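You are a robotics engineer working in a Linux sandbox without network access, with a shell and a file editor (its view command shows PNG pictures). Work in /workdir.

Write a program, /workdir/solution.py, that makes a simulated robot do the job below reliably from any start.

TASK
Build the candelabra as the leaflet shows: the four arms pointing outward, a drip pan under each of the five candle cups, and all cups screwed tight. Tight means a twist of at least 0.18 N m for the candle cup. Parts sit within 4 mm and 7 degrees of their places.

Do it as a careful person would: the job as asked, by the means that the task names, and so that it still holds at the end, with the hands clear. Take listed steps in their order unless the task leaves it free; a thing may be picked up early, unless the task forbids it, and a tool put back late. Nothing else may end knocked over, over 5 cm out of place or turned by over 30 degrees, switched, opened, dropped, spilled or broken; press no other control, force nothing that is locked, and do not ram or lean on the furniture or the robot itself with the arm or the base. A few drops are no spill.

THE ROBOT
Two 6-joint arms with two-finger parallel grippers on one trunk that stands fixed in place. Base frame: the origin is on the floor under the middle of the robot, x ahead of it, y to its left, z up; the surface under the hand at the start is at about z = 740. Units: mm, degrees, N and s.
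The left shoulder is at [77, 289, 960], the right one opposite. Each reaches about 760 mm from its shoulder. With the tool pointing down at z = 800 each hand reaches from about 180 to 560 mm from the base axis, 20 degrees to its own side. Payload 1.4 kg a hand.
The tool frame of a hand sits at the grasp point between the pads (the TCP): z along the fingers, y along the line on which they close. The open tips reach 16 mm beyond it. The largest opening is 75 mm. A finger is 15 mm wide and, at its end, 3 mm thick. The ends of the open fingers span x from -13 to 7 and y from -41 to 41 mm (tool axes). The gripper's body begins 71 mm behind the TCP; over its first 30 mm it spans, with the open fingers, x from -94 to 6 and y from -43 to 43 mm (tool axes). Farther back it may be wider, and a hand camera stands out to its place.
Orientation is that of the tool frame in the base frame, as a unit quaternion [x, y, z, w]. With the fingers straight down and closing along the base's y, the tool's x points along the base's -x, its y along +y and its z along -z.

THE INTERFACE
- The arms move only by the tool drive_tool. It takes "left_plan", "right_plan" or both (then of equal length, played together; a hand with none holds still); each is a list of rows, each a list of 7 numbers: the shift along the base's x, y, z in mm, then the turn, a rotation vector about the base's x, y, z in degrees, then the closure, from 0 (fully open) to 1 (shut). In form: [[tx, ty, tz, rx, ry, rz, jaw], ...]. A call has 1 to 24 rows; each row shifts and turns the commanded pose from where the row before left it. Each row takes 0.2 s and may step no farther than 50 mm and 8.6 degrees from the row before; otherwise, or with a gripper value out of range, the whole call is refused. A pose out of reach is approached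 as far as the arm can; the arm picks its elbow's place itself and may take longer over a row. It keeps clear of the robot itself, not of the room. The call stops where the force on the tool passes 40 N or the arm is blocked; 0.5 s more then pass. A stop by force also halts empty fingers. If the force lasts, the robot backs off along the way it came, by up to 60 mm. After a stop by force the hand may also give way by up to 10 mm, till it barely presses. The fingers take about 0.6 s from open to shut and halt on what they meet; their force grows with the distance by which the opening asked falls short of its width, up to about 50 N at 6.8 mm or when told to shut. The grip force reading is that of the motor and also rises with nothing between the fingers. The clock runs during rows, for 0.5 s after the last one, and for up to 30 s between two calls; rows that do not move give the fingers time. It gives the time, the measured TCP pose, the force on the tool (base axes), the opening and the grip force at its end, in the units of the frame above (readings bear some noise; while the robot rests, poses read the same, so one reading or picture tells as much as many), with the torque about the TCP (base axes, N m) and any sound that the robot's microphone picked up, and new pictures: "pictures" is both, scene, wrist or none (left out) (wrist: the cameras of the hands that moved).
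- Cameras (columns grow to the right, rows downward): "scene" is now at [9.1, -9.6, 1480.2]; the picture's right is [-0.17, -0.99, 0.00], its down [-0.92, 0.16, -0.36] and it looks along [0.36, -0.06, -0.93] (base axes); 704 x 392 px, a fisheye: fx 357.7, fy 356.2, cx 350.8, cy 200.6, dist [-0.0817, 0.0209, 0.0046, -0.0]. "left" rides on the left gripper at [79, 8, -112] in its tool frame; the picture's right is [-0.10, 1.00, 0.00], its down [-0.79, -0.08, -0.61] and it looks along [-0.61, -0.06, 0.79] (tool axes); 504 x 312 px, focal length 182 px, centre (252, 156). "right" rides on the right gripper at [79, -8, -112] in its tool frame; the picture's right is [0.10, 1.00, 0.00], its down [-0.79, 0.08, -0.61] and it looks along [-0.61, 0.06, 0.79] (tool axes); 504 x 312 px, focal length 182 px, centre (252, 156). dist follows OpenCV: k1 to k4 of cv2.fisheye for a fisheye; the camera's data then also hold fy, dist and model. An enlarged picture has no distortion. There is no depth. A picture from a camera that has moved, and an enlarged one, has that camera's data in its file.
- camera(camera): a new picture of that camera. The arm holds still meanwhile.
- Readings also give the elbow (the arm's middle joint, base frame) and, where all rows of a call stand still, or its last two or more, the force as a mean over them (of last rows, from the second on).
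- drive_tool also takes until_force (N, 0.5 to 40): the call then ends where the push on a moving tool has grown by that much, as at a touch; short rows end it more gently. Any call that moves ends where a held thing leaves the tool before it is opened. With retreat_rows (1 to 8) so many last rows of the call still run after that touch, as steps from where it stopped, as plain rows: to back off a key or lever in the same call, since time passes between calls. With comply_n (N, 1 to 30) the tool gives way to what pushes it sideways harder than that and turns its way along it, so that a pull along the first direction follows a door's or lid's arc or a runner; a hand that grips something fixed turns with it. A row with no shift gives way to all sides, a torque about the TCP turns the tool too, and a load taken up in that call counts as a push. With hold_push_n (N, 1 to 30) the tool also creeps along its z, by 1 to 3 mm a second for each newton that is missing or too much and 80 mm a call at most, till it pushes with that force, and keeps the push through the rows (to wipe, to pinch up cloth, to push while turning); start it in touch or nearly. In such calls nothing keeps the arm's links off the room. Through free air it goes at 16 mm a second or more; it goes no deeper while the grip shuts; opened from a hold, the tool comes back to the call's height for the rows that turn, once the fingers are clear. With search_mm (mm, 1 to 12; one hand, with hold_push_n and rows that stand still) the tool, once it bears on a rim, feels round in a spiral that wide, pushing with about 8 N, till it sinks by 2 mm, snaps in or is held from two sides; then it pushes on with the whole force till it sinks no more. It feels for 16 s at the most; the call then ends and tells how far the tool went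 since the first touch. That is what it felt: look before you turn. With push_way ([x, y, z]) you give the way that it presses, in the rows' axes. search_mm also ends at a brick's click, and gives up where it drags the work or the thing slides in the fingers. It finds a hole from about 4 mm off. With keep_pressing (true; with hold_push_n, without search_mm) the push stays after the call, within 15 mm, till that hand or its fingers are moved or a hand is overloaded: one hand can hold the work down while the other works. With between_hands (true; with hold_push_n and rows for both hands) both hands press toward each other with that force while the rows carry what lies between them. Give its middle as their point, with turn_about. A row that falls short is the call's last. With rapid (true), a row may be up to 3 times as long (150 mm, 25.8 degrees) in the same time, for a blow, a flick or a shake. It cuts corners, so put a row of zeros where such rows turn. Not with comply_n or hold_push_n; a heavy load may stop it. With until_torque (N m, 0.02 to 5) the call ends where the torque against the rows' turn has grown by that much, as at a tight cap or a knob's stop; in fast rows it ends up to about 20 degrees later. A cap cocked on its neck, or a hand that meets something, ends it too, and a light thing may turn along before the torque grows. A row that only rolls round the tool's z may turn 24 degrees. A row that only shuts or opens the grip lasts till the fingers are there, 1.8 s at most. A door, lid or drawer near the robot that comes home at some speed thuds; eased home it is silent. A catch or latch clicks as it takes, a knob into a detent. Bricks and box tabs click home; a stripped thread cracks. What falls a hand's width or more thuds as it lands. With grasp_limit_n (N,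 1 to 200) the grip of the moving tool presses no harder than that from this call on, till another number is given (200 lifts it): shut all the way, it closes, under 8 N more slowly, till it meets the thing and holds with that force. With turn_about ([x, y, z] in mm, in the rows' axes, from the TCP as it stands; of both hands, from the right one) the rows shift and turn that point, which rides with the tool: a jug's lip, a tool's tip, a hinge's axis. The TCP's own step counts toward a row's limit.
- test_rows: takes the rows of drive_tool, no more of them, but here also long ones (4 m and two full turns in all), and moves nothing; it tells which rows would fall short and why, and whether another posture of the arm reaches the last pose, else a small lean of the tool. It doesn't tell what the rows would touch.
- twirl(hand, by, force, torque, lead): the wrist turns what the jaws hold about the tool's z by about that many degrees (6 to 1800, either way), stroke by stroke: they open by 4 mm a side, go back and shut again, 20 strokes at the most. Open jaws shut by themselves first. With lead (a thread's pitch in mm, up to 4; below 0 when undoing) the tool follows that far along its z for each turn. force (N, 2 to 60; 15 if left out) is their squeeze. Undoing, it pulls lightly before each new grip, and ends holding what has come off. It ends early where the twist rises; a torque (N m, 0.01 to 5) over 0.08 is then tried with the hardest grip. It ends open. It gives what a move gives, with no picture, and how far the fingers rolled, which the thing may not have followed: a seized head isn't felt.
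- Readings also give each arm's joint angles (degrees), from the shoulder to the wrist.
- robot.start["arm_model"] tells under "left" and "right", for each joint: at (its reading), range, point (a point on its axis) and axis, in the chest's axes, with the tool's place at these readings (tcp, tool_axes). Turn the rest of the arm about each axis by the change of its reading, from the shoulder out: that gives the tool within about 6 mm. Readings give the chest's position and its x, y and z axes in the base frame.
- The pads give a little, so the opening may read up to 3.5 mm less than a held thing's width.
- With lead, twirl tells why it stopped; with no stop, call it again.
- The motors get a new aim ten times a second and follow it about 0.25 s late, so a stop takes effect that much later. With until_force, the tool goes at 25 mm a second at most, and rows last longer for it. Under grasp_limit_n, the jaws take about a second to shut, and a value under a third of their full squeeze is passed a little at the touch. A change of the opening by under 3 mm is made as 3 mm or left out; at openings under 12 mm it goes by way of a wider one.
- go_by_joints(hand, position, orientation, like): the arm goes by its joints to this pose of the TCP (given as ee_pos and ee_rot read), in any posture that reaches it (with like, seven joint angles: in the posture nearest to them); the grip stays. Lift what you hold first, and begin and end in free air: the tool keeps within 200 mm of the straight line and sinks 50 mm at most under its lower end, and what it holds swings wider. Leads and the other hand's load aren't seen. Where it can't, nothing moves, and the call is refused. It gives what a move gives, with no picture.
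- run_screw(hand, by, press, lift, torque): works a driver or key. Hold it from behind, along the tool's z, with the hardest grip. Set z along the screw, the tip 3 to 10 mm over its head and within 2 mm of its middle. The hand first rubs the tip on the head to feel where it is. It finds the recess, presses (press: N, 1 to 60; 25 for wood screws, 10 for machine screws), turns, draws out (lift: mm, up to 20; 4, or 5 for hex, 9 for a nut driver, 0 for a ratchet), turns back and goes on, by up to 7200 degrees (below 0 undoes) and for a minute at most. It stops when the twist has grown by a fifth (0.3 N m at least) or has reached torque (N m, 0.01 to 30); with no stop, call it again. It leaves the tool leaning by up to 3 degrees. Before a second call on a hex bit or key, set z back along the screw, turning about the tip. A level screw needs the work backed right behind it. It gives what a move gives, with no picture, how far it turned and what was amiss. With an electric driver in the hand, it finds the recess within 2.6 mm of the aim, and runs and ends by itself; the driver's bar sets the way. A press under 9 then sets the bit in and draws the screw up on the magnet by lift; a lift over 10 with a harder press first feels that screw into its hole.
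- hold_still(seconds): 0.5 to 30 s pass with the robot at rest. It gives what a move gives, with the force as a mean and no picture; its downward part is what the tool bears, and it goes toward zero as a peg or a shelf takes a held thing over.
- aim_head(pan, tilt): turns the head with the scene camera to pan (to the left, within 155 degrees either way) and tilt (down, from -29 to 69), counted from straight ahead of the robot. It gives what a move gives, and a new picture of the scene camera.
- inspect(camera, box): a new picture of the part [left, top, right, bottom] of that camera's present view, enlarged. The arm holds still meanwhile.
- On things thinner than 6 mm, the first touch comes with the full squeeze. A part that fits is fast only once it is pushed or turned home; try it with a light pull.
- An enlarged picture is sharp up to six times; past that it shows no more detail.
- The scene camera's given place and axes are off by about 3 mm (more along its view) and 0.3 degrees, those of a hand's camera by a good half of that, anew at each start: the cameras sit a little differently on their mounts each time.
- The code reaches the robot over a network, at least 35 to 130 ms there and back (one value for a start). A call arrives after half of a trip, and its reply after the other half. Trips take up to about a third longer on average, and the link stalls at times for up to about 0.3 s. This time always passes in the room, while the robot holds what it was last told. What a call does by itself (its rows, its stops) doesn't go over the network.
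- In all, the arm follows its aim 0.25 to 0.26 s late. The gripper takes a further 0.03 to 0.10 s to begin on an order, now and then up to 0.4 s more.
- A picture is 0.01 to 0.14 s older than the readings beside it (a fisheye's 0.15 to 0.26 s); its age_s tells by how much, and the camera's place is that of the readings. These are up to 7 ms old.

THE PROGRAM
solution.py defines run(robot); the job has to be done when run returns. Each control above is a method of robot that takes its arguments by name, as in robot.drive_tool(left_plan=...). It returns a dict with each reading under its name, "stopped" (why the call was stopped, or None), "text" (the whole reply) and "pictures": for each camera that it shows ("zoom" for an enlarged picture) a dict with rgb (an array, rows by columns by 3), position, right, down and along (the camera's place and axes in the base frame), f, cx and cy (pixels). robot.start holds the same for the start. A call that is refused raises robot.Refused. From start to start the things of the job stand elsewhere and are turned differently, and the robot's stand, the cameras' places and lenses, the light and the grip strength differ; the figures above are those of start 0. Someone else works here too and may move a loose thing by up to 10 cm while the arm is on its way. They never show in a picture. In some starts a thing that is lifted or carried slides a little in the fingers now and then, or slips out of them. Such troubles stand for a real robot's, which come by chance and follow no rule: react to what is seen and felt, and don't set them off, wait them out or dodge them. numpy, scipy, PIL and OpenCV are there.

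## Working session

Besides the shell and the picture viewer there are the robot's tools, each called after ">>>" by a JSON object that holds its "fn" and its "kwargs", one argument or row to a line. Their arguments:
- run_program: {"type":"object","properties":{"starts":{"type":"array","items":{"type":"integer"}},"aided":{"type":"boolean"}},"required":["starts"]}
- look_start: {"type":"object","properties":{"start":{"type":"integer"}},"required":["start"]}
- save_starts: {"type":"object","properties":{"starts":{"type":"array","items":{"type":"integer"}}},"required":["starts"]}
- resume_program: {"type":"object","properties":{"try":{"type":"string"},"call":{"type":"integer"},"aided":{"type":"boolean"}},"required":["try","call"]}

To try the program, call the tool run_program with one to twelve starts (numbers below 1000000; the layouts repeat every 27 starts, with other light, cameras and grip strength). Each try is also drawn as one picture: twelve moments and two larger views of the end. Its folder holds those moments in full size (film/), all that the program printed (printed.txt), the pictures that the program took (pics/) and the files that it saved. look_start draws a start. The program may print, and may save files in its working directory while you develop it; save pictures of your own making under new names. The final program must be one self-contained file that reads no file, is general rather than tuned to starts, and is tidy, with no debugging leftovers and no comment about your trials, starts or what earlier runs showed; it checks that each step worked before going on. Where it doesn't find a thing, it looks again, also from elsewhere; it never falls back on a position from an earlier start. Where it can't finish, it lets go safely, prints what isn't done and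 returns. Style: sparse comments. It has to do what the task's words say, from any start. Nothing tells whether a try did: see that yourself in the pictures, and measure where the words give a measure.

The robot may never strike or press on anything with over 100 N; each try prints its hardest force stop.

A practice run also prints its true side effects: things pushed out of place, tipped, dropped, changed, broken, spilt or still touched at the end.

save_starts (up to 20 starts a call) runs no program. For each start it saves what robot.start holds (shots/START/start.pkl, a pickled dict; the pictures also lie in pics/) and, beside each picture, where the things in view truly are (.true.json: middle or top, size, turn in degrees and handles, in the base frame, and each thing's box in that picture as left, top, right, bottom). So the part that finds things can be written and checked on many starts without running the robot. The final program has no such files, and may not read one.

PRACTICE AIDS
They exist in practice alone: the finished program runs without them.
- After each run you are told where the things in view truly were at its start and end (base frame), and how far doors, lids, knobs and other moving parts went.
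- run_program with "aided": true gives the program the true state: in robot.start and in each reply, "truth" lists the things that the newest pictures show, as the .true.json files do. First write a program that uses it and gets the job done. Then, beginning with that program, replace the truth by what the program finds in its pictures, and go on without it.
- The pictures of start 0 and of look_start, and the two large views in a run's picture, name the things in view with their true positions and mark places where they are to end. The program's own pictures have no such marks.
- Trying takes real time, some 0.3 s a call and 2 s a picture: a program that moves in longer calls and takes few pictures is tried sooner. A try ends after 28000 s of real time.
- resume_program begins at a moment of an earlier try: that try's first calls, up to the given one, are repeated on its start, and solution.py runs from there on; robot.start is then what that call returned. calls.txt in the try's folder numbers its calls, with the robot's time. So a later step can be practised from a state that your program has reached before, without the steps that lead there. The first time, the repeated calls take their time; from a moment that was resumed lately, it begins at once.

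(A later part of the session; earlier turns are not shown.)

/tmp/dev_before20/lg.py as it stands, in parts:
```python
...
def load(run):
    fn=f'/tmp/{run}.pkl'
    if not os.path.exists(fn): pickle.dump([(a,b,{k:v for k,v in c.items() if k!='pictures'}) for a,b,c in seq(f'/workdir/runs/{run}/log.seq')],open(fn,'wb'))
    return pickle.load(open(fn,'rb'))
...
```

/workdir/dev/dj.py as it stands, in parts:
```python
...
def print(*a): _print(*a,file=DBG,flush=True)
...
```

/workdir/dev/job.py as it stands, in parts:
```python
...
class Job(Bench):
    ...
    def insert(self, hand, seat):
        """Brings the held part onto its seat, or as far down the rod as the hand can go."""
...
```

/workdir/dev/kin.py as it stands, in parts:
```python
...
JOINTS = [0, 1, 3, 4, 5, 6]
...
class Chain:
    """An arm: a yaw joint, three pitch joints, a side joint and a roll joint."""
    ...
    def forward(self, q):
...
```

View /workdir/runs/026_start46/film.png

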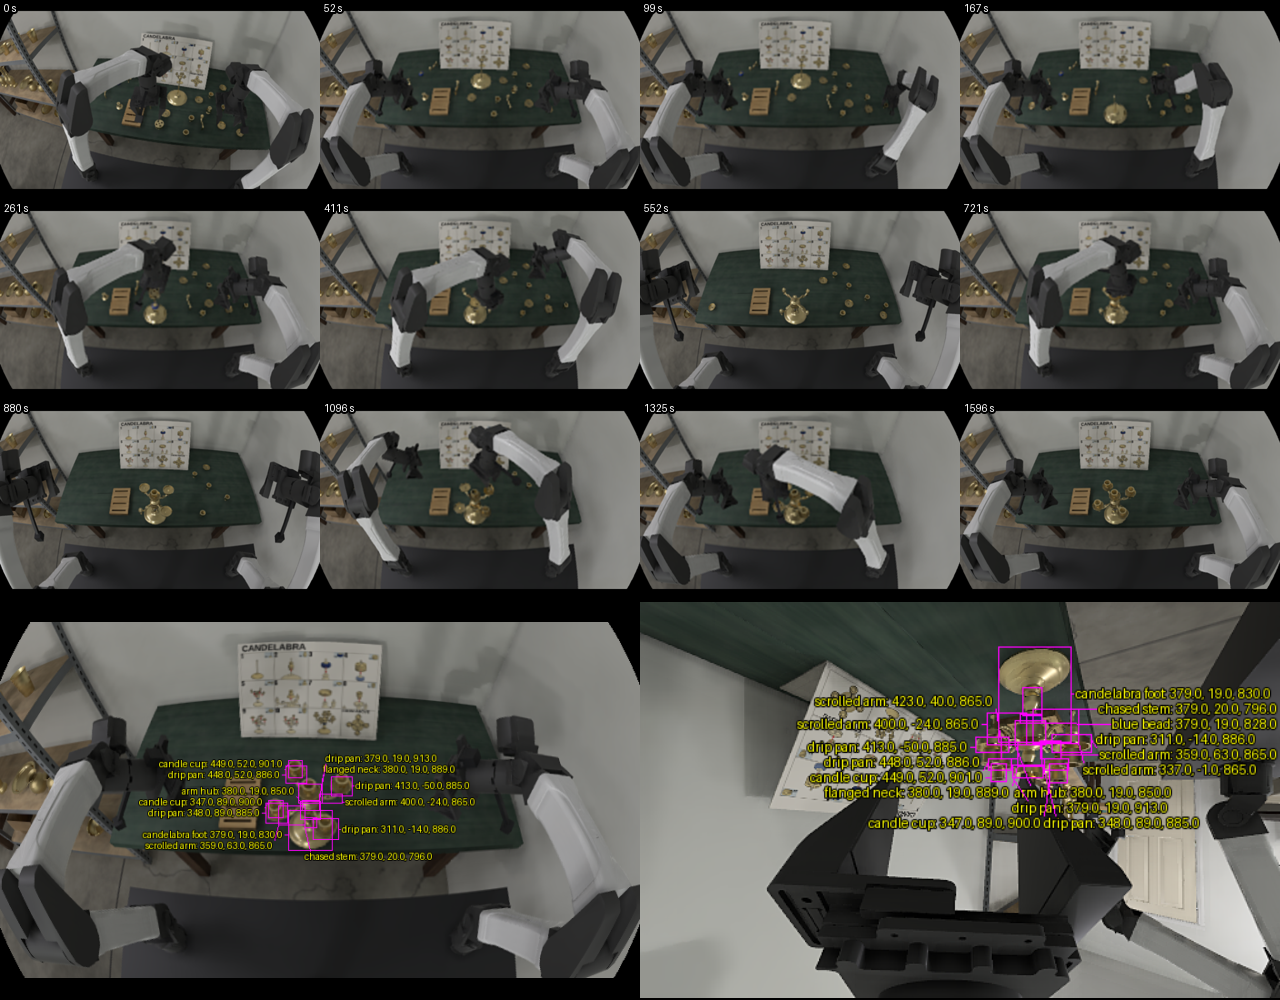

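```bash
cd /workdir/dev; cat sh.sh; ./sh.sh 026_start63 300 360 | cut -c1-220; cat kin.py
```

```text
#!/bin/bash
awk -v a=$2 -v b=$3 '{n=($1=="m"||$1=="p")?$2:$1+0; if(n>0)c=n; if(c>=a&&c<=b)print}' /workdir/runs/$1/dbg.txt | cut -c1-170
     p 300 l 1 [397.9  33.3 884.9] st [-0.1 -1.5  0.3] F [ 0.4  0.9 -0.7] T 0.0 w 6.5 el 72 off [-0.09  0.16 21.81]
     p 301 l 1 [398.   33.5 883.6] st [-0.2 -1.7 -0.1] F [-0.2  0.9 -0.4] T 0.05 w 6.5 el 73 off [ 0.01  0.36 20.52]
     p 302 l 1 [398.2  33.3 882.1] st [-0.5 -1.6 -0.3] F [-1.3  0.2  0.3] T 0.03 w 6.5 el 73 off [ 0.26  0.14 19.02]
     p 303 l 1 [398.3  33.6 880.4] st [-0.7 -1.7 -0.3] F [-0.3  0.8 -0.7] T 0.02 w 6.5 el 73 off [ 0.19  0.36 17.32]
     m 304 left arm q0.84 n37 [-0.48 -0.42  0.29] [-0.2   0.01  0.12] 
     m 304 left arm q0.74 n86 [ 0.27 -0.14  0.6 ] [ 0.57 -0.04  0.38] 
     m 304 left arm q0.74 n77 [-0.13  0.1   0.3 ] [-0.13 -0.64 -0.05] 
     m 304 left hub q0.86 n54 [ 0.05 -0.19 -0.01] [0.63 0.12 0.21] 
     m 304 left foot q0.87 n26 [-0.35  0.22  0.11] [ 0.05  0.1  -0.02] 
     m 305 right arm q0.86 n49 [-0.44 -0.1   0.22] [-0.24 -0.05 -0.09] 
     m 305 right arm q0.77 n72 [-0.39 -0.24 -0.23] [-0.47 -0.56 -0.42] 
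     m 305 right arm q0.72 n73 [ 0.03 -0.88  0.11] [ 0.57 -0.08  0.04] 
     m 305 right hub q0.84 n53 [-0.21  0.81 -0.29] [ 0.72  0.25 -0.14] 
     m 305 right foot q0.89 n27 [-0.27  0.   -0.07] [-0.    0.09  0.01] 
305 t335   measure [ 0.14 17.36  0.32] [-0.12  0.04 17.36] sd [0.27 0.33 0.27] F [-0.3  0.8 -0.7] w 6.5
     p 306 l 3 [397.8  32.8 867.5] st [-0.8 -1.2 -1.1] F [ 1.1 -0.2 -0.8] T 0.0 w 6.5 el 75 off [-0.05 -0.45  4.75]
     p 307 l 1 [398.2  33.3 865.1] st [-1.2 -1.4 -0.4] F [ 0.  -1.1 -0.1] T -0.02 w 6.5 el 75 off [0.39 0.07 2.31]
     p 308 l 1 [398.2  33.5 863.2] st [-1.5 -1.6 -0. ] F [ 0.8 -1.6  1.5] T 0.0 w 6.5 el 76 off [0.39 0.22 0.39]
     p 309 l 1 [397.7  32.6 862.8] st [-1.3 -0.8 -1.3] F [-0.6  1.5  1.6] T -0.03 w 6.5 el 76 off [-0.17 -0.62 -0.05]
     p 310 l 1 [398.2  33.6 862.5] st [-1.8 -1.4 -2.7] F [ 1.2 -0.2  6.5] T -0.01 w 6.5 el 76 off [ 0.37  0.36 -0.33]
     p 311 l 1 [398.1  33.4 862.4] st [-0.7 -1.1 -2. ] F [-0.5  1.   4.3] T -0.02 w 6.5 el 76 off [ 0.27  0.16 -0.43]
311 t340   inserted [ 0.05 -0.4   0.52] [-0.5  1.   4.3]
     p 312 l 2 [398.   33.7 860.6] st [-0.6 -1.4 -0.3] F [0.4 0.1 0.6] T 0.01 w 23.5 el 76
     p 313 l 4 [398.2  34.1 912.8] st [-0.8 -1.8  1.9] F [-0.6  1.3 -1.2] T -0.01 w 23.5 el 66
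     m 314 left arm q0.80 n51 [0.08 0.64 0.58] [-0.33  1.6   0.18] 
     m 314 left arm q0.77 n87 [0.23 0.5  0.56] [0.11 0.49 0.19] 
     m 314 left arm q0.73 n71 [0.14 0.25 0.45] [-0.5  -0.11  0.09] 
     m 314 left hub q0.84 n54 [ 0.13 -0.04 -0.  ] [0.62 0.01 0.08] 
     m 314 left foot q0.77 n24 [-0.25  0.27  0.22] [-0.02  0.16 -0.02] 
     m 315 right arm q0.75 n72 [-0.02 -0.52 -0.18] [-0.74  0.29 -0.32] 
     m 315 right arm q0.76 n73 [-0.22 -0.17 -0.13] [-0.24 -0.4  -0.26] 
     m 315 right arm q0.74 n85 [-0.09 -1.19  0.14] [ 0.59  0.02 -0.1 ] 
     m 315 right hub q0.84 n56 [-0.3   1.32 -0.52] [0.57 0.44 0.  ] 
     m 315 right foot q0.90 n30 [-0.23 -0.04 -0.1 ] [ 0.01  0.15 -0.01] 
315 t343   measure [0.26 0.48 1.64] [-0.24 -0.1   0.48] sd [0.32 0.39 0.32] F [-0.6  1.3 -1.2] w 23.5
315 t343 TAKE arm [323. 235. 747.] 0.02 left lean 25 head -102 cost 21.7 open 32
     travel left [292. 214. 820.]
     p 317 l 38 [289.7 213.6 824.5] st [ 0.5 -1.5 -0.2] F [-1.7  0.   1.3] T 0.02 w 32.4 el 120
     p 318 l 1 [292.3 213.6 820.3] st [-0.4 -1.  -0. ] F [-1.5  0.8  1.5] T 0.01 w 32.4 el 120
     better arm None
319 t353   rematch arm [0. 0.]
     m 319 left arm q0.86 n96 [ 0.6  -0.91  1.82] [ 0.52 -0.44 -0.2 ] 
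     m 319 left rack q0.95 n86 [ 1.57 -1.45  0.89] [-0.11 -1.81 -0.52] 
     p 320 l 5 [301.  216.9 780.6] st [-9.3  7.2 -3.5] F [-1.7  1.4  7.2] T -0.02 w 32.4 el 124
     m 321 left arm q0.83 n138 [-2.91  3.   -2.81] [ 0.81  0.43 -0.03] 
   STOP 322 drive_tool stopped in row 4 (left hand): the arm was blocked (forearm on something outside); the commanded pose is now the measured one
     p 322 l 7 [309.5 210.1 778.4] st [0. 0. 0.] F [-1.   1.9  6.6] T 0.0 w 32.4 el 125
322 t360   width 32.4 16 [-1.   1.9  6.6]
322 t360 TROUBLE the hand met something by the arm ['advance', 'pick', 'take', 'take']
     post left [-126.  339.  410.]
     p 324 l 33 [ 235.   360.5 1150.3] st [ 4.  -6.2 -0.5] F [-0.5 -0.9 -1.3] T 0.03 w 74.9 el 94
     post right [-126. -365.  410.]
     p 325 r 17 [ 240.4 -352.9 1147.8] st [-1.2 -1.6 -0.2] F [-0.3  0.6 -2.1] T 0.02 w 74.9 el 95
     m 334 scene foot+ q0.68 n273 [-0.44 -0.12  1.57] [ 0.08  0.15 -0.02] 
     m 334 scene rack q0.95 n228 [-0.32 -0.   -0.19] [-0.02  0.35  0.11] 
     m 334 scene cup q0.84 n44 [-0.08 -0.13 -0.03] [-0.01 -0.09  0.1 ] 
     m 334 scene cup q0.84 n45 [-0.2  -0.08  0.17] [ 0.02 -0.01  0.17] 
     m 334 scene cup q0.83 n37 [-0.03  0.08 -0.03] [-0.01 -0.12  0.07] 
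     m 334 scene cup q0.84 n43 [-0.06 -0.04 -0.12] [ 0.21 -0.24  0.16] 
     m 334 scene cup q0.82 n34 [ 0.04  0.   -0.06] [ 0.09 -0.13  0.16] 
     m 334 scene arm q0.80 n66 [ 0.59 -0.21  0.11] [ 0.15 -0.21 -0.09] 
     m 334 scene neck q0.73 n34 [-0.14 -0.05  0.02] [ 0.02  0.   -0.05] 
     m 334 scene foot q0.70 n72 [-0.3   0.04 -0.26] [ 0.04 -0.1  -0.01] 
     m 334 scene pan q0.67 n44 [-0.16 -0.02  0.16] [-0.05 -0.23 -0.13] 
     m 334 scene pan q0.66 n47 [-0.07 -0.05  0.06] [-0.01 -0.21  0.08] 
     m 334 scene pan q0.66 n48 [-0.27 -0.22  0.15] [ 0.11 -0.23 -0.29] 
     m 334 scene pan q0.66 n43 [-0.   -0.13 -0.05] [ 0.01 -0.12  0.17] 
     m 334 scene pan q0.63 n50 [ 3.5  -0.2   0.44] [-0.13 -0.25  0.04] 
334 t373 stock [('rack', 401, 310, 749, 1.0), ('cup', 384, -133, 756, 1.0), ('cup', 324, -129, 757, 1.0), ('cup', 529, -68, 756, 1.0), ('cup', 388, 170, 756, 1.0), ('cup'
334 t373 TAKE arm [322. 235. 747.] 0.02 left lean 25 head -102 cost 25.4 open 32
     travel left [291. 214. 820.]
     post right [ -45. -256.  245.]
     p 335 r 12 [ 320.5 -243.2  985. ] st [-0.5 -1.7 -0.3] F [-0.7 -1.  -0.1] T 0.03 w 74.9 el 129
     p 337 l 30 [289.3 213.6 820.6] st [ 5.3 -5.6 -0.8] F [0.1 0.2 0.1] T 0.03 w 31.9 el 120
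     better arm None
338 t387   rematch arm [0. 0.]
     m 338 left arm q0.84 n94 [ 1.58 -3.14  2.8 ] [ 0.2  -0.53 -0.58] 
     m 338 left rack q0.95 n88 [ 1.46 -3.75  0.38] [-0.12  0.72 -0.44] 
     p 339 l 5 [299.5 217.6 783.2] st [-2.5  2.1 -6.9] F [-3.   2.6 10.6] T 0.02 w 31.9 el 124
     m 340 left arm q0.81 n136 [-2.35  3.73 -3.16] [0.49 0.18 0.26] BAD
     better arm None
341 t393   rematch arm [0. 0.]
     m 341 left arm q0.86 n93 [-2.46  3.77 -3.09] [0.41 0.19 0.23] 
     m 341 left rack q0.97 n83 [-2.29  3.37  0.61] [ 0.7  -1.11 -0.04] 
   STOP 342 drive_tool stopped in row 3 (left hand): the arm was blocked (forearm on something outside); the commanded pose is now the measured one
     p 342 l 7 [308.3 211.4 783.6] st [0. 0. 0.] F [-1.2  1.4  5.1] T 0.06 w 31.9 el 124
342 t399   width 31.9 16 [-1.2  1.4  5.1]
342 t399 TROUBLE the hand met something by the arm ['advance', 'pick', 'take', 'take']
     post left [-126.  339.  410.]
     p 344 l 33 [ 234.   359.  1149.7] st [ 5.2 -5.3  0.9] F [-0.4  0.4 -1. ] T -0.02 w 74.6 el 94
     post right [-126. -365.  410.]
     p 345 r 12 [ 239.8 -351.5 1150.7] st [-0.3 -2.3 -1. ] F [-0.2 -0.7 -2. ] T 0.07 w 74.9 el 94
     m 354 scene foot+ q0.65 n257 [-0.53 -0.45  0.53] [ 0.3  -0.22  0.01] 
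     m 354 scene rack q0.95 n228 [-0.25  0.03 -0.18] [-0.04  0.33  0.04] 
     m 354 scene cup q0.84 n45 [-0.04 -0.07 -0.  ] [-0.03 -0.07  0.05] 
     m 354 scene cup q0.84 n46 [-0.16 -0.05  0.13] [ 0.01 -0.03  0.17] 
     m 354 scene cup q0.82 n36 [-0.03  0.07 -0.02] [-0.   -0.09  0.07] 
     m 354 scene cup q0.83 n43 [-0.03 -0.03 -0.07] [ 0.19 -0.23  0.11] 
     m 354 scene cup q0.83 n34 [ 0.05  0.01 -0.06] [ 0.1  -0.12  0.15] 
     m 354 scene arm q0.79 n66 [ 0.58 -0.66 -0.  ] [ 0.07 -0.18 -0.16] 
     m 354 scene neck q0.73 n34 [-0.11 -0.04  0.02] [ 0.02  0.01 -0.1 ] 
     m 354 scene foot q0.71 n69 [ 0.38  0.44 -0.57] [-0.07 -0.   -0.09] 
     m 354 scene pan q0.67 n44 [-0.13  0.    0.15] [-0.05 -0.24 -0.03] 
     m 354 scene pan q0.67 n48 [-0.06 -0.03  0.07] [-0.03 -0.2   0.09] 
     m 354 scene pan q0.66 n48 [-0.2  -0.14  0.16] [ 0.15 -0.26 -0.25] 
     m 354 scene pan q0.66 n42 [-0.01 -0.08 -0.05] [ 0.01 -0.1   0.15] 
     m 354 scene pan q0.64 n50 [-0.07  0.08  0.32] [-0.13 -0.25 -0.16] 
354 t410 stock [('rack', 401, 310, 749, 1.0), ('cup', 384, -133, 756, 1.0), ('cup', 324, -129, 757, 1.0), ('cup', 529, -68, 756, 1.0), ('cup', 388, 170, 756, 1.0), ('cup'
354 t410 TAKE arm [322. 235. 747.] 0.02 right lean 40 head 79 cost 34.9 open 32
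     travel right [288. 203. 820.]
     p 356 r 47 [288.5 201.1 818.2] st [-1.1 -0.9  0.9] F [0.2 1.8 0.6] T -0.04 w 31.4 el 85
     better arm None
357 t433   rematch arm [0. 0.]
     m 357 right arm q0.76 n109 [1.41 1.74 2.94] [-0.5   0.04 -0.17] 
     m 357 right rack q0.94 n124 [1.26 2.32 0.11] [ 0.4   0.82 -0.25] 
     p 358 r 5 [290.1 219.1 776.9] st [-1.  -0.9  0.3] F [-1.6 -2.5  0.4] T 0.04 w 31.4 el 79
     m 359 right arm q0.74 n152 [-3.06  0.14 -1.54] [-0.78  0.1   0.01] 
     p 360 r 5 [290.2 226.4 759.1] st [ 0.1 -1.1 -0.6] F [-1.1 -2.7  0.6] T 0.01 w 31.4 el 78
UP = np.array([0.0, 0.0, 1.0])
JOINTS = [0, 1, 3, 4, 5, 6]


def rot(v):
    """Rotation matrix of a rotation vector in radians."""
    a = float(np.sqrt(v[0] * v[0] + v[1] * v[1] + v[2] * v[2]))
    if a < 1e-12:
        return np.eye(3)
    x, y, z = v[0] / a, v[1] / a, v[2] / a
    k = np.array([[0, -z, y], [z, 0, -x], [-y, x, 0]])
    return np.eye(3) + np.sin(a) * k + (1 - np.cos(a)) * k @ k


def rotvec(m):
    return Rot.from_matrix(m).as_rotvec()


def rz(deg):
    return rot([0, 0, np.radians(deg)])


def ry(deg):
    return rot([0, np.radians(deg), 0])


def pose(r, p):
    t = np.eye(4)
    t[:3, :3] = r
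    t[:3, 3] = p
    return t


def inv(t):
    return pose(t[:3, :3].T, -t[:3, :3].T @ t[:3, 3])


def tool_rot(heading, lean):
    """Fingers down, leaning forward by lean, with the hand camera behind them along heading."""
    return rz(heading) @ ry(180 - lean)


def bearing(v):
    return np.degrees(np.arctan2(v[..., 1], v[..., 0]))


def wrapped(deg):
    return (deg + 180) % 360 - 180


class Chain:
    """An arm: a yaw joint, three pitch joints, a side joint and a roll joint."""

    def __init__(self, model, chest):
        self.at = np.array(model["at"])[JOINTS]
        self.range = np.array(model["range"])[JOINTS]
        self.point = np.array(model["point"])[JOINTS] + chest
        axis = np.array(model["axis"])[JOINTS]
        self.axis = axis / np.linalg.norm(axis, axis=1, keepdims=True)
        u, _, vt = np.linalg.svd(np.array(model["tool_axes"]).T)
        self.tool = pose(u @ vt, np.array(model["tcp"]) + chest)
        wrist = self.point[5] + self.axis[5] * (self.axis[5] @ (self.point[4] - self.point[5]))
        self.wrist = (wrist - self.tool[:3, 3]) @ self.tool[:3, :3]
        out = np.cross(self.axis[1], UP)
        self.links = np.diff((np.vstack([self.point[:4], wrist]) @ (out + 1j * UP)))
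        self.sense = np.sign([self.axis[0, 2], 1, 1, 1, np.cross(self.axis[4], self.tool[:3, 2]) @ self.axis[1],
                              self.axis[5] @ self.tool[:3, 2]])
        self.zero = self.angles(self.tool[None])[0]
        self.wall = 1000.0

    def forward(self, q):
        r, p = np.eye(3), np.zeros(3)
        points, axes = [], []
        for a, c, d in zip(self.axis, self.point, np.radians(q - self.at)):
            points.append(r @ c + p)
            axes.append(r @ a)
            s = rot(a * d)
            p = p + r @ (c - s @ c)
            r = r @ s
        return pose(r, p) @ self.tool, np.array(points), np.array(axes)

    def angles(self, goals):
        wrist = goals[:, :3, 3] + goals[:, :3, :3] @ self.wrist - self.point[0]
        yaw = np.arctan2(wrist[:, 1], wrist[:, 0])
        out = np.stack([np.cos(yaw), np.sin(yaw), 0 * yaw], 1)
        side, z = np.cross(UP, out), goals[:, :3, 2]
        plane = out + 1j * UP
        way = (z * plane).sum(1)
        reach = (wrist * plane).sum(1) - self.links[0] - abs(self.links[3]) * way / (abs(way) + 1e-9)
        a, b, c = abs(self.links[1]), abs(self.links[2]), abs(reach)
        with np.errstate(invalid="ignore"):
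            upper = np.angle(reach) + np.arccos((a * a + c * c - b * b) / (2 * a * c))
            bend = np.pi - np.arccos((a * a + b * b - c * c) / (2 * a * b))
        hinge = np.cross(side, z)
        roll = np.arctan2((hinge * goals[:, :3, 1]).sum(1), -(hinge * goals[:, :3, 0]).sum(1))
        return np.degrees(np.stack([yaw, -upper, bend, upper - bend - np.angle(way), np.arcsin((z * side).sum(1)), roll], 1))

    def solve(self, goals):
        """The joint angles for tool poses, whatever the joints' ranges; NaN where too far away."""
        middle = self.range.mean(1)
        q = middle + wrapped(self.at + self.sense * (self.angles(goals.reshape(-1, 4, 4)) - self.zero) - middle)
        return q.reshape(*goals.shape[:-2], 6)

    def limb(self, q):
        """Where the shoulder, the elbow and the wrist are."""
        yaw, upper, bend = np.moveaxis(np.radians(self.zero + self.sense * (q - self.at))[..., :3], -1, 0)
        steps = [self.links[0] + 0 * yaw, abs(self.links[1]) * np.exp(-1j * upper), abs(self.links[2]) * np.exp(-1j * (upper + bend))]
        plane = np.cumsum(steps, 0)
        return self.point[0] + np.stack([plane.real * np.cos(yaw), plane.real * np.sin(yaw), plane.imag], -1)

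    def room(self, q):
        """How many degrees are left to the tightest joint, or till the elbow nears a wall at its side."""
        low, high = self.range[:, 0] + [0, 0, 20, 0, 12, 0], self.range[:, 1] - [0, 0, 12, 0, 12, 0]
        aside = self.limb(q)[1, ..., 1] * np.sign(self.point[0, 1])
        return np.nan_to_num(np.minimum(np.minimum(q - low, high - q).min(-1), (self.wall - 45 - aside) / 3), nan=-99)
```

View /workdir/runs/026_start63/film.png

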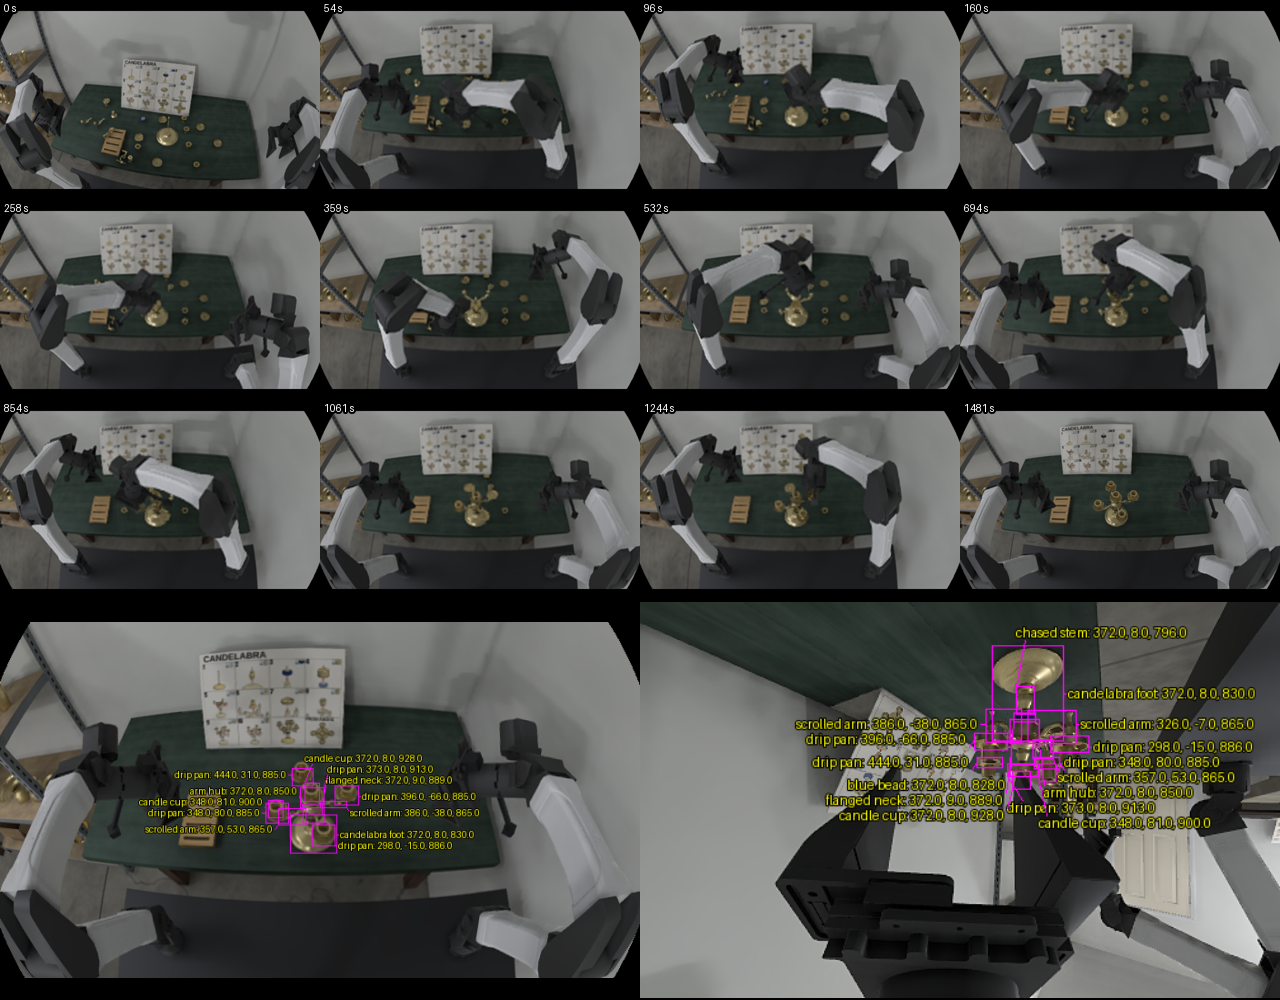

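```bash
cd /workdir/dev; cat /tmp/tx.py; python3 /tmp/tx.py 026_start63 322; python3 /tmp/tx.py 026_start63 342; cat plans.py; ls /workdir/runs/026_start63/film
```

```text
import sys; sys.path.insert(0,'/workdir/dev')
from lg import *
L=load(sys.argv[1])
for i in map(int,sys.argv[2:]):
    n,kw,r=L[i]
    print(i,n,r['text'][:700].replace('\n',' | '))
    if n=='drive_tool':
        s='left' if 'left_plan' in kw else 'right'; P=np.array(kw[s+'_plan']); print(P.round(1)[:24])
322 drive_tool clock: 360.5 | left_ee_pos: [312.2, 219.1, 781.0] | left_ee_rot: [0.764, 0.609, 0.164, -0.137] | left_ft_force: [-1.0, 1.9, 6.6] | left_torque: [-0.1, -0.03, 0.0] | left_gripper_width: 32.4 | left_grip_force: 0.1 | left_joint angles: [39.4, 31.4, 0.0, 124.6, 36.1, 111.7, -61.2] | left_elbow: [181.9, 200.0, 1185.0] | right_ee_pos: [460.7, -227.5, 991.7] | right_ee_rot: [-0.596, 0.7, 0.21, 0.333] | right_ft_force: [-1.0, -0.6, 0.2] | right_torque: [-0.03, -0.03, -0.01] | right_gripper_width: 74.9 | right_grip_force: 0.1 | right_joint angles: [-1.8, 16.6, 0.0, 88.1, 59.5, 45.8, -76.1] | right_elbow: [154.8, -303.0, 1213.0] | left joints allow a turn about the tool's z of: [50.0, -190.0] | the left forearm leant on something, up t
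[[-3.1  3.1 -2.4  0.5  0.6  0.   0.6]
 [-3.1  3.1 -2.4  0.5  0.6  0.   0.6]
 [-3.1  3.1 -2.4  0.5  0.6  0.   0.6]
 [-3.1  3.1 -2.4  0.5  0.6  0.   0.6]
 [-0.1  1.3 -4.7  0.   0.   0.   0.6]
 [-0.1  1.3 -4.7  0.   0.   0.   0.6]
 [-0.1  1.3 -4.7  0.   0.   0.   0.6]]
342 drive_tool clock: 398.6 | left_ee_pos: [311.5, 219.7, 786.5] | left_ee_rot: [0.765, 0.606, 0.161, -0.146] | left_ft_force: [-1.2, 1.4, 5.1] | left_torque: [-0.05, 0.05, 0.06] | left_gripper_width: 31.9 | left_grip_force: 0.0 | left_joint angles: [39.3, 30.9, 0.0, 123.8, 38.4, 111.6, -61.4] | left_elbow: [179.9, 201.0, 1187.0] | right_ee_pos: [328.1, -243.5, 993.9] | right_ee_rot: [-0.438, 0.799, 0.145, 0.384] | right_ft_force: [-0.2, 0.2, -0.6] | right_torque: [0.01, 0.04, -0.02] | right_gripper_width: 74.9 | right_grip_force: 0.0 | right_joint angles: [-3.5, -25.2, 0.0, 129.2, 41.7, 53.3, -49.3] | right_elbow: [-31.9, -293.8, 1199.0] | left joints allow a turn about the tool's z of: [50.0, -190.0] | the left forearm leant on something, 
[[-2.7  3.2 -2.9  0.5  0.5  0.1  0.6]
 [-2.7  3.2 -2.9  0.5  0.5  0.1  0.6]
 [-2.7  3.2 -2.9  0.5  0.5  0.1  0.6]
 [-2.7  3.2 -2.9  0.5  0.5  0.1  0.6]
 [-0.1  1.3 -4.7  0.   0.   0.   0.6]
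 [-0.1  1.3 -4.7  0.   0.   0.   0.6]
 [-0.1  1.3 -4.7  0.   0.   0.   0.6]]


X, Y = np.eye(3)[:2]
# Where the pads take a part: x and z on it, how far the tips go past that, its width, the line they close on, and a cost.
GRIPS = {
    "foot": [(0, 112, 13, 5.6, Y, 0), (0, 135, 13, 5.6, Y, 3), (0, 160, 13, 5.6, Y, 8)],
    "stem": [(0, 18, 10, 30.4, Y, 0), (0, 22.5, 10, 45, UP, 4)], "bead": [(0, 11, 7, 35, Y, 0)],
    "hub": [(0, 15, 10, 46.3, Y, 0)], "neck": [(0, 16.5, 7, 22.2, Y, 0)],
    "pan": [(0, 12, 7.5, 48, Y, 0)], "cup": [(0, 25, 12, 29, Y, 0), (0, 16.5, 12, 33, UP, 8)],
    "arm": [(32, 15, 9, 7.2, Y, 0.5), (26, 18, 11, 7.2, Y, 0), (39, 14, 8, 7.2, Y, 1.5), (21, 23, 12, 7.2, Y, 0),
            (0, 17, 8, 8, X, 9), (44, 14, 8, 7.2, UP, 8), *((STUD, 33, 8, 16, rz(turn)[1], 8) for turn in range(0, 180, 30))],
}
LEANS = {"foot": 38, "stem": 40, "bead": 32, "hub": 22, "arm": 22, "neck": 20, "pan": 15, "cup": 12}
TURNS = np.arange(0, 360, 10)
SPINS = np.array([pose(rz(turn), 0) for turn in TURNS])
ROD, CUP_REST = 180.0, 3.9

# A goal's ways are rows of poses that a part passes through, each beginning with its last.
Goal = namedtuple("Goal", "ways costs")
Choice = namedtuple("Choice", "cost index opening")
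Plan = namedtuple("Plan", "cost hand tool width opening index", defaults=[None] * 5)


def aligned(t, axis):
    """The pose turned the least so that its z lies along the axis."""
    c = np.cross(t[:3, 2], axis)
    size = np.linalg.norm(c) + 1e-9
    return pose(rot(c / size * np.arctan2(size, t[:3, 2] @ axis)) @ t[:3, :3], t[:3, 3])


def swung(t, about, deg):
    return about @ pose(rz(deg), 0) @ inv(about) @ t


def standoff(t, height=62):
    return moved(t, height * (UP - 0.6 * t[..., :3, 2] * [1, 1, 0]))


def approach(tools):
    return np.stack([standoff(tools, height) for height in (0, 20, 40, 62)], -3)


def levelled(shape, r):
    """A part resting at the origin, upright if it nearly is so."""
    t = aligned(pose(r, 0), UP) if r[2, 2] > 0.9 else pose(r, 0)
    return moved(t, -np.r_[apply(t, shape.middle)[:2], apply(t, shape.p)[:, 2].min()])


def grasp_pose(contact, past, across, lean):
    """The tool pose that closes along across, with the contact mid-pad and the tips that far below it."""
    c, s = np.cos(np.radians(lean)), np.sin(np.radians(lean))
    depth = (past - c - 4 * abs(s)) / (c + 0.35 * s)
    x = np.cross(UP, across) / np.linalg.norm(across[:2])
    r = np.array([x, across, np.cross(x, across)]).T @ ry(-lean)
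    return pose(r, contact - r @ [1 - 0.35 * depth, 0, 15 - depth]) if depth > 2.5 else None


def grasps(thing):
    """Ways to take a thing, cheapest first: a cost, tool poses alike but for a turn about its axis, and a width."""
    t, cloud, found = thing.pose, thing.cloud, []
    standing = abs(t[2, 2]) > 0.8
    spins = t @ SPINS @ inv(t) if standing and thing.shape.round else np.eye(4)[None]
    for x, z, past, width, line, cost in GRIPS[thing.kind]:
        contact, lines = apply(t, np.array([x, 0, z])), [t[:3, :3] @ line]
        if thing.shape.round and not standing and line is Y:
            level = np.cross(t[:3, 2], UP) / np.linalg.norm(t[:2, 2])
            lines = [rot(t[:3, 2] * np.radians(roll)) @ level for roll in (0, -11, 11, -22, 22)]
        for across in (line for line in lines if abs(line[2]) < 0.6):
            deepest = (contact[2] - TABLE - 1.8 - abs(across[2]) * (width / 2 + 8)) / np.linalg.norm(across[:2])
            depths = (past, 6.4, 4.5) if standing else {min(depth, deepest) for depth in (past, 6.4)}
            for side, lean, depth in itertools.product((1, -1)[:1 + (len(spins) == 1)], range(-15 if standing else -40, 56, 5), depths):
                tool = grasp_pose(contact, depth, side * across, lean)
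                if tool is not None and hand_gap(tool, cloud, width, width) > -1.2:
                    awkward = abs(lean - LEANS[thing.kind]) / 6 if standing else abs(lean) / 20 + 10 * abs(across[2])
                    found.append((cost + awkward + np.interp(depth, [4.5, 6.4, past], [7, 3, 0]), spins @ tool, width))
    return sorted(found, key=lambda g: g[0])


def clearance(at, points, narrow, wide, most=8):
    """How far the hand would be from the points and the table; only its tips may come close to that."""
    heights = hand_corners(at, wide)[:, 2] - TABLE
    tips, body = heights[:64].min(), heights[64:].min()
    return min(hand_gap(at, points, narrow, wide, most), 3 * tips - 1, tips + 4, body - 6)


def effort(hand, ways, spare=1.0):
    """How awkward the ways, each a row of tool poses, are for the joints; ways that failed count as such."""
    q = hand.joints_for(ways)
    room = hand.chain.room(q).min(1)
    stretch = np.maximum(SWAYING + 10 - q[:, 0, 2], 0) + np.maximum(SWAYING - q[..., 2].min(1), 0)
    costs = 0.6 * np.maximum(14 - room, 0) + stretch / 4 + np.abs(q[:, 0, 5]) / 40
    for t in hand.spurned:
        near = np.linalg.norm(ways[:, 0, :2, 3] - t[:2, 3], axis=1) < 50
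        costs += 4 * (near & ((ways[:, 0, :3, :3] * t[:3, :3]).sum((1, 2)) > 2.9))
    return np.where(room > 4 * spare, costs, np.inf)


def cheapest(hand, ways, costs, points, width, loaded, bound=np.inf, spare=1.0):
    """The way that best leaves room for the joints and the hand, and the opening for it."""
    best = Choice(bound, None, None)
    if np.min(costs) >= bound:
        return best
    costs = costs + effort(hand, ways, spare)
    for i in np.argsort(costs):
        if costs[i] >= best.cost:
            break
        for slack in (16, 10):
            gap = slack / 2
            for at in ways[i]:
                if gap > 1.5 * spare:
                    gap = min(gap, clearance(at, points, width + slack * (not loaded), width + slack))
            if gap > 1.5 * spare and costs[i] + 48 / gap - 6 < best.cost:
                best = Choice(costs[i] + 48 / gap - 6, i, width + slack)
            if gap >= 5:
                break
    return best


class Seat:
    """A part's place on another one; it begins to go on at the height entry."""

    def __init__(self, kind, parent, place, entry):
        self.kind, self.parent, self.place, self.entry = kind, parent, place, entry
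        self.rest, self.thing, self.done = CUP_REST * (kind == "cup"), None, False

    @property
    def pose(self):
        return self.parent.pose @ self.place

    @property
    def mouth(self):
        return apply(self.pose, self.entry * UP)

    def take(self, thing, height):
        """Takes a thing to sit on the seat, that much above its place."""
        local = raised(self.place, height)
        if thing.shape.round:
            local[:3, :3] = aligned(inv(self.parent.pose) @ thing.pose, UP)[:3, :3]
        thing.sit(self.parent, local)
        thing.built, self.thing = True, thing

    def offset(self, thing):
        """How far the thing is beside and above the seat, and its tilt."""
        t = inv(self.pose) @ thing.pose
        return np.linalg.norm(t[:2, 3]), t[2, 3], np.degrees(np.arccos(min(t[2, 2], 1)))

    def goal(self):
        ways, costs = [], []
        for turn in [0] if self.kind == "arm" else TURNS:
            t = self.pose @ pose(rz(turn), 0)
            # A part on the rod may slide the last of its way; a cup gets its first turn.
            for drop in np.arange(0, np.clip(self.entry - 30, 1, 65), 8):
                ways.append([raised(t, h) for h in np.linspace(drop, self.entry + 30, 4)]
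                            + [raised(swung(t, t, deg), h) for deg, h in ((-25, 0), (-50, 0), (-50, 36)) if self.kind == "cup"])
                # The hub's sockets lie best on the diagonals.
                costs.append(drop / 8 + (self.kind == "hub") * abs(bearing(t[:3, 0]) % 90 - 45) / 6)
        return Goal(np.array(ways), np.array(costs))
00_0s.png
01_54s.png
02_96s.png
03_160s.png
04_258s.png
05_359s.png
06_532s.png
07_694s.png
08_854s.png
09_1061s.png
10_1244s.png
11_1481s.png
```

```bash
cd /workdir/dev; cat lg.py; cat > /tmp/f1.py <<'E'
import sys; sys.path.insert(0,'/workdir/dev')
from lg import *
L=load('026_start63')
for i in range(317,344):
    n,kw,r=L[i]
    t=r['text']
    if 'leant' in t or 'touch' in t: print(i,[l for l in t.split('\n') if 'leant' in l or 'touch' in l])
E
python3 /tmp/f1.py; cd /workdir/runs; grep -l "leant" */calls.txt | head; head -c 1500 026_start63/calls.txt; ls 026_start63 | grep -v jpg
```

```text
from pv import *
def load(run):
    fn=f'/tmp/{run}.pkl'
    if not os.path.exists(fn): pickle.dump([(a,b,{k:v for k,v in c.items() if k!='pictures'}) for a,b,c in seq(f'/workdir/runs/{run}/log.seq')],open(fn,'wb'))
    return pickle.load(open(fn,'rb'))
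if __name__=='__main__':
    L=load(sys.argv[1])
    for i in range(int(sys.argv[2]),int(sys.argv[3])+1):
        n,kw,r=L[i]
        if n=='drive_tool':
            s='left' if 'left_plan' in kw else 'right'; P=np.array(kw[s+'_plan'])
            print(i,s[0],len(P),P.sum(0)[:6].round(1),r[s+'_ee_pos'],np.array(r[s+'_joint angles'])[JOINTS],r[s+'_ft_force'],r[s+'_gripper_width'],r['stopped'] or '',{k:v for k,v in r.items() if not k.startswith(('left','right','chest','head','clock','text','truth','stopped'))} or '')
        else: print(i,n,kw)
320 ['the left forearm leant on something, up to 28 N']
322 ['the left forearm leant on something, up to 47 N']
323 ['the left forearm leant on something, up to 21 N']
339 ['the left forearm leant on something, up to 36 N']
342 ['the left forearm leant on something, up to 47 N']
343 ['the left forearm leant on something, up to 21 N']
1 0.1 s inspect
2 0.2 s inspect
3 3.0 s drive_tool
4 6.0 s drive_tool
5 7.2 s aim_head
6 7.2 s inspect
7 7.3 s inspect
8 7.4 s inspect
9 7.5 s inspect
10 7.6 s inspect
11 7.7 s inspect
12 7.8 s inspect
13 7.9 s inspect
14 18.7 s drive_tool
15 18.7 s inspect
16 18.9 s inspect
17 18.9 s inspect
18 19.1 s inspect
19 19.2 s inspect
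20 19.3 s inspect
21 19.4 s inspect
22 22.4 s drive_tool
23 22.5 s inspect
24 22.6 s inspect
25 22.7 s inspect
26 22.8 s inspect
27 23.0 s inspect
28 23.1 s inspect
29 23.2 s inspect
30 28.4 s drive_tool
31 28.4 s inspect
32 30.3 s drive_tool
33 30.4 s inspect
34 30.4 s inspect
35 36.6 s drive_tool
36 38.0 s drive_tool
37 41.2 s drive_tool
38 42.2 s aim_head
39 42.3 s inspect
40 42.4 s inspect
41 42.5 s inspect
42 42.6 s inspect
43 42.7 s inspect
44 42.8 s inspect
45 42.8 s inspect
46 42.9 s inspect
47 48.7 s drive_tool
48 54.1 s drive_tool
49 54.1 s inspect
50 55.7 s drive_tool
51 55.8 s inspect
52 57.2 s drive_tool
53 58.9 s drive_tool
54 60.8 s drive_tool
55 60.9 s inspect
56 64.3 s drive_tool
57 64.4 s inspect
58 66.4 s drive_tool
59 67.2 s drive_tool
60 67.9 s drive_tool
61 68.7 s drive_tool
62 69.4 s drive_tool
63 70.2 s drive_tool
64 70.9 s drive_tool
65 71.7 s drive_tool
66 72.5 s drive_tool
67 73.6 s drive_tool
68 75.0 s drive_tool
69 75.0 s inspect
70 78.3 s drive_tool
71 78.4 s inspect
72 80.0 s drive_tool
73 80.0 s inspect
74 81.5 s drive_tool
75 82.6 s drive_tool
76 87.8 s drive_tool
77 88.6 s drive_tool
78 89.7 s drive_tool
79 91.1 s drivcalls.txt
dbg.txt
film
film.png
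log.seq
pics
printed.txt
solution.py
```

View /workdir/runs/026_start63/film/05_359s.png

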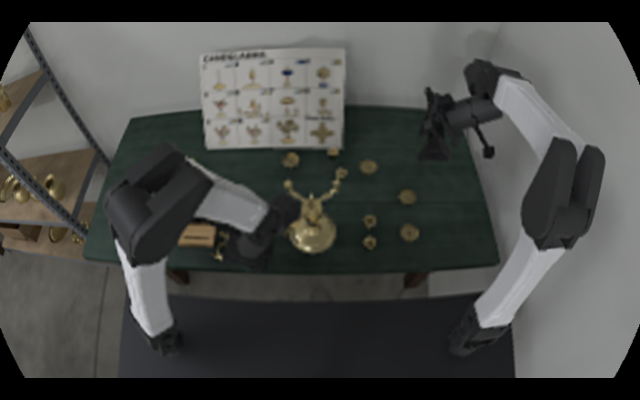

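```bash
cd /workdir/dev; cat pv.py; cat > /tmp/f2.py <<'E'
import sys; sys.path.insert(0,'/workdir/dev')
from lg import *
L=load('026_start63')
st=L[0][2]
ch=Chain(st['arm_model']['left'],np.array(st['chest position']))
print(ch.range, ch.links, ch.point)
for i in (318,320,322,323,337,339,342):
    r=L[i][2]; q=np.array(r['left_joint angles'])[JOINTS]
    t,p,a=ch.forward(q); print(i,q,r['left_ee_pos'],t[:3,3].round(),t[:3,:3].round(2).tolist()); print(p.round()); 
E
python3 /tmp/f2.py; cat > /tmp/f3.py <<'E'
import sys,glob,os; sys.path.insert(0,'/workdir/dev')
from lg import *
for d in sorted(glob.glob('/workdir/runs/02[1236]_*')):
    run=os.path.basename(d)
    try: L=load(run)
    except Exception as e: print(run,'nolog'); continue
    for i,(n,kw,r) in enumerate(L):
        for l in r.get('text','').split('\n'):
            if 'leant' in l or 'struck' in l or 'bump' in l or 'hit' in l: print(run,i,l[:150])
E
time python3 /tmp/f3.py
```

```text
from dbg import *
use('kin','shapes','vision','parts','world')
np.set_printoptions(suppress=True,precision=2,linewidth=170)
STARTS=list(range(20))
def seq(fn):
    with open(fn,'rb') as f:
        while True:
            try: yield pickle.load(f)
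            except EOFError: return
def unstrip(r):
    r=dict(r); r['pictures']={k:{a:(b if a!='rgb' else cv2.imdecode(b,1)[...,::-1].copy()) for a,b in p.items()} for k,p in r['pictures'].items()}; return r
class Fake:
    def __init__(s,n):
        s.L=list(seq(f'/workdir/runs/%s_start{n}/log.seq'%('018' if n in (10,11,13,14,15,16,17,19) else '015'))); s.start=unstrip(s.L[0][2]); s.i=3
        s.truth=[e[2]['truth'] for e in s.L if e[0]=='aim_head'][0]
    def inspect(s,**kw): s.i+=1; return unstrip(s.L[s.i][2])
def pano(n):
    r=Fake(n); bel=Belief(); head=Body(bel,None,camera_pose(r.L[3][2]['pictures']['scene']),spread(0,0)); sc=Camera(r,bel,'scene',head,np.eye(4),spread([1.8,1.8,3],.2))
    v=sc.panorama(np.array([(x,y,740) for x in (180,470,800) for y in (-760,0,760)],float),4); v.robot=r; return v
[[-148.  173.]
 [ -88.  118.]
 [   2.  175.]
 [ -88.   88.]
 [   2.  178.]
 [-118.  118.]] [ 19.94 +40.9j   21.08+263.2j  249.26 +38.6j    0.27 -73.95j] [[  60.   299.9  919. ]
 [  75.7  312.2  959.9]
 [  92.3  325.2 1223.1]
 [ 288.3  479.2 1261.7]
 [ 319.6  503.8 1187.9]
 [ 288.5  479.6 1152.4]]
318 [ 40.9  27.1 120.   51.8 111.2 -59.1] [298.1, 220.0, 825.5] [298. 220. 825.] [[0.23, 0.97, 0.01], [0.86, -0.21, 0.47], [0.46, -0.1, -0.88]]
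[[  60.  300.  919.]
 [  75.  287.  960.]
 [ 166.  208. 1195.]
 [ 305.   88. 1022.]
 [ 315.   79.  939.]
 [ 287.  120.  921.]]
320 [ 39.5  31.6 123.7  39.6 111.6 -61. ] [306.8, 222.8, 785.6] [306. 222. 785.] [[0.22, 0.97, 0.05], [0.87, -0.22, 0.44], [0.44, -0.05, -0.9]]
[[  60.  300.  919.]
 [  75.  287.  960.]
 [ 182.  199. 1185.]
 [ 303.   99.  987.]
 [ 318.   87.  906.]
 [ 290.  127.  884.]]
322 [ 39.4  31.4 124.6  36.1 111.7 -61.2] [312.2, 219.1, 781.0] [312. 219. 781.] [[0.21, 0.98, 0.08], [0.89, -0.22, 0.41], [0.42, -0.01, -0.91]]
[[  60.  300.  919.]
 [  75.  287.  960.]
 [ 182.  200. 1185.]
 [ 301.  102.  986.]
 [ 319.   87.  905.]
 [ 292.  126.  881.]]
323 [  6.6  -6.7 106.3  62.3  99.6 -25.4] [339.3, 314.1, 1005.0] [ 339.  314. 1005.] [[-0.83, 0.46, 0.32], [0.52, 0.84, 0.13], [-0.21, 0.28, -0.94]]
[[  60.  300.  919.]
 [  80.  298.  960.]
 [  49.  301. 1222.]
 [ 299.  272. 1240.]
 [ 359.  265. 1182.]
 [ 333.  274. 1137.]]
337 [ 41.1  27.5 120.1  52.3 111.1 -58.5] [294.9, 220.7, 824.8] [295. 221. 824.] [[0.23, 0.97, -0.0], [0.85, -0.2, 0.48], [0.47, -0.11, -0.88]]
[[  60.  300.  919.]
 [  75.  287.  960.]
 [ 167.  207. 1194.]
 [ 304.   87. 1019.]
 [ 313.   79.  936.]
 [ 285.  121.  919.]]
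339 [ 39.6  31.3 123.6  40.6 111.4 -61.3] [305.0, 222.8, 788.0] [305. 223. 788.] [[0.23, 0.97, 0.04], [0.87, -0.22, 0.44], [0.44, -0.07, -0.9]]
[[  60.  300.  919.]
 [  75.  287.  960.]
 [ 181.  200. 1185.]
 [ 303.   99.  989.]
 [ 317.   87.  907.]
 [ 289.  127.  886.]]
342 [ 39.3  30.9 123.8  38.4 111.6 -61.4] [311.5, 219.7, 786.5] [311. 220. 786.] [[0.21, 0.97, 0.07], [0.88, -0.22, 0.42], [0.42, -0.03, -0.91]]
[[  60.  300.  919.]
 [  75.  287.  960.]
 [ 180.  201. 1186.]
 [ 303.  101.  991.]
 [ 320.   87.  910.]
 [ 293.  126.  887.]]
026_start63 320 the left forearm leant on something, up to 28 N
026_start63 322 the left forearm leant on something, up to 47 N
026_start63 323 the left forearm leant on something, up to 21 N
026_start63 339 the left forearm leant on something, up to 36 N
026_start63 342 the left forearm leant on something, up to 47 N
026_start63 343 the left forearm leant on something, up to 21 N
real	0m8.611s
user	0m7.700s
sys	0m1.043s
```

```bash
cd /workdir/dev; cat > /tmp/f4.py <<'E'
import sys,glob,os; sys.path.insert(0,'/workdir/dev')
from lg import *
for d in sorted(glob.glob('/workdir/runs/02[1236]_*')):
    run=os.path.basename(d); L=load(run); st=L[0][2]
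    ch={s:Chain(st['arm_model'][s],np.array(st['chest position'])) for s in ('left','right')}
    known={}; out=[]
    for i,(n,kw,r) in enumerate(L):
        T=r.get('truth') or []
        arms=[t for t in T if 'scrolled' in t['name'] and 'middle' in t and abs(t['middle'][2]-865)<3]
        for t in arms:
            y=np.radians(t['yaw']); known[round(t['yaw']/30)%12]=np.array(t['middle'])+[29.5*np.cos(y),29.5*np.sin(y),26]
        if n!='drive_tool' or not known: continue
        s='left' if 'left_plan' in kw else 'right'; q=np.array(r[s+'_joint angles'])[JOINTS]
        t,p,a=ch[s].forward(q); w=t[:3,3]+t[:3,:3]@ch[s].wrist; u=(p[4]-w)/np.linalg.norm(p[4]-w)
        P=np.array(list(known.values()))-w; al=P@u; rad=np.linalg.norm(P-al[:,None]*u,axis=1)
        dist=np.linalg.norm(P-60*u,axis=1); k=dist.argmin(); out.append((round(dist[k]),i,round(al[k]),round(rad[k])))
    print(run,sorted(out)[:3], sorted(out)[3:9] if 'start63' in run else '')
print(ch['left'].wrist)
E
python3 /tmp/f4.py; python3 - <<'E'
import sys; sys.path.insert(0,'/workdir/dev')
from lg import *
L=load('026_start63')
for i in (315,319,321,334): print(i,[(t['name'],t.get('middle'),t.get('yaw')) for t in L[i][2].get('truth',[]) if 'scrolled' in t['name']])
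E
```

```text
021_start12 [] 
021_start13 [] 
021_start2 [] 
021_start4 [] 
021_start6 [] 
021_start8 [] 
022_start14 [] 
022_start15 [] 
022_start16 [] 
022_start17 [] 
022_start18 [] 
022_start19 [] 
022_start28 [] 
022_start32 [] 
022_start34 [] 
022_start36 [] 
022_start37 [] 
022_start38 [] 
023_start27 [] 
023_start29 [] 
023_start30 [] 
023_start31 [] 
023_start33 [] 
023_start35 [] 
023_start39 [] 
023_start40 [] 
023_start41 [] 
023_start42 [] 
023_start45 [] 
023_start64 [] 
026_start43 [] 
026_start44 [] 
026_start46 [] 
026_start54 [] 
026_start55 [] 
026_start56 [] 
026_start58 [] 
026_start59 [] 
026_start61 [] 
026_start63 [] []
026_start65 [] 
026_start91 [] 
[ -44.05   -0.07 -166.25]
315 [('scrolled arm', None, 134.0), ('scrolled arm', None, 44.0), ('scrolled arm', None, 169.0), ('scrolled arm', None, -46.0)]
319 [('scrolled arm', None, 134.0), ('scrolled arm', None, 44.0), ('scrolled arm', None, 169.0), ('scrolled arm', None, -46.0)]
321 [('scrolled arm', None, 134.0), ('scrolled arm', None, 43.0), ('scrolled arm', None, 169.0), ('scrolled arm', None, -46.0)]
334 [('scrolled arm', None, 131.0), ('scrolled arm', None, 41.0), ('scrolled arm', None, 169.0), ('scrolled arm', None, -49.0)]
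```

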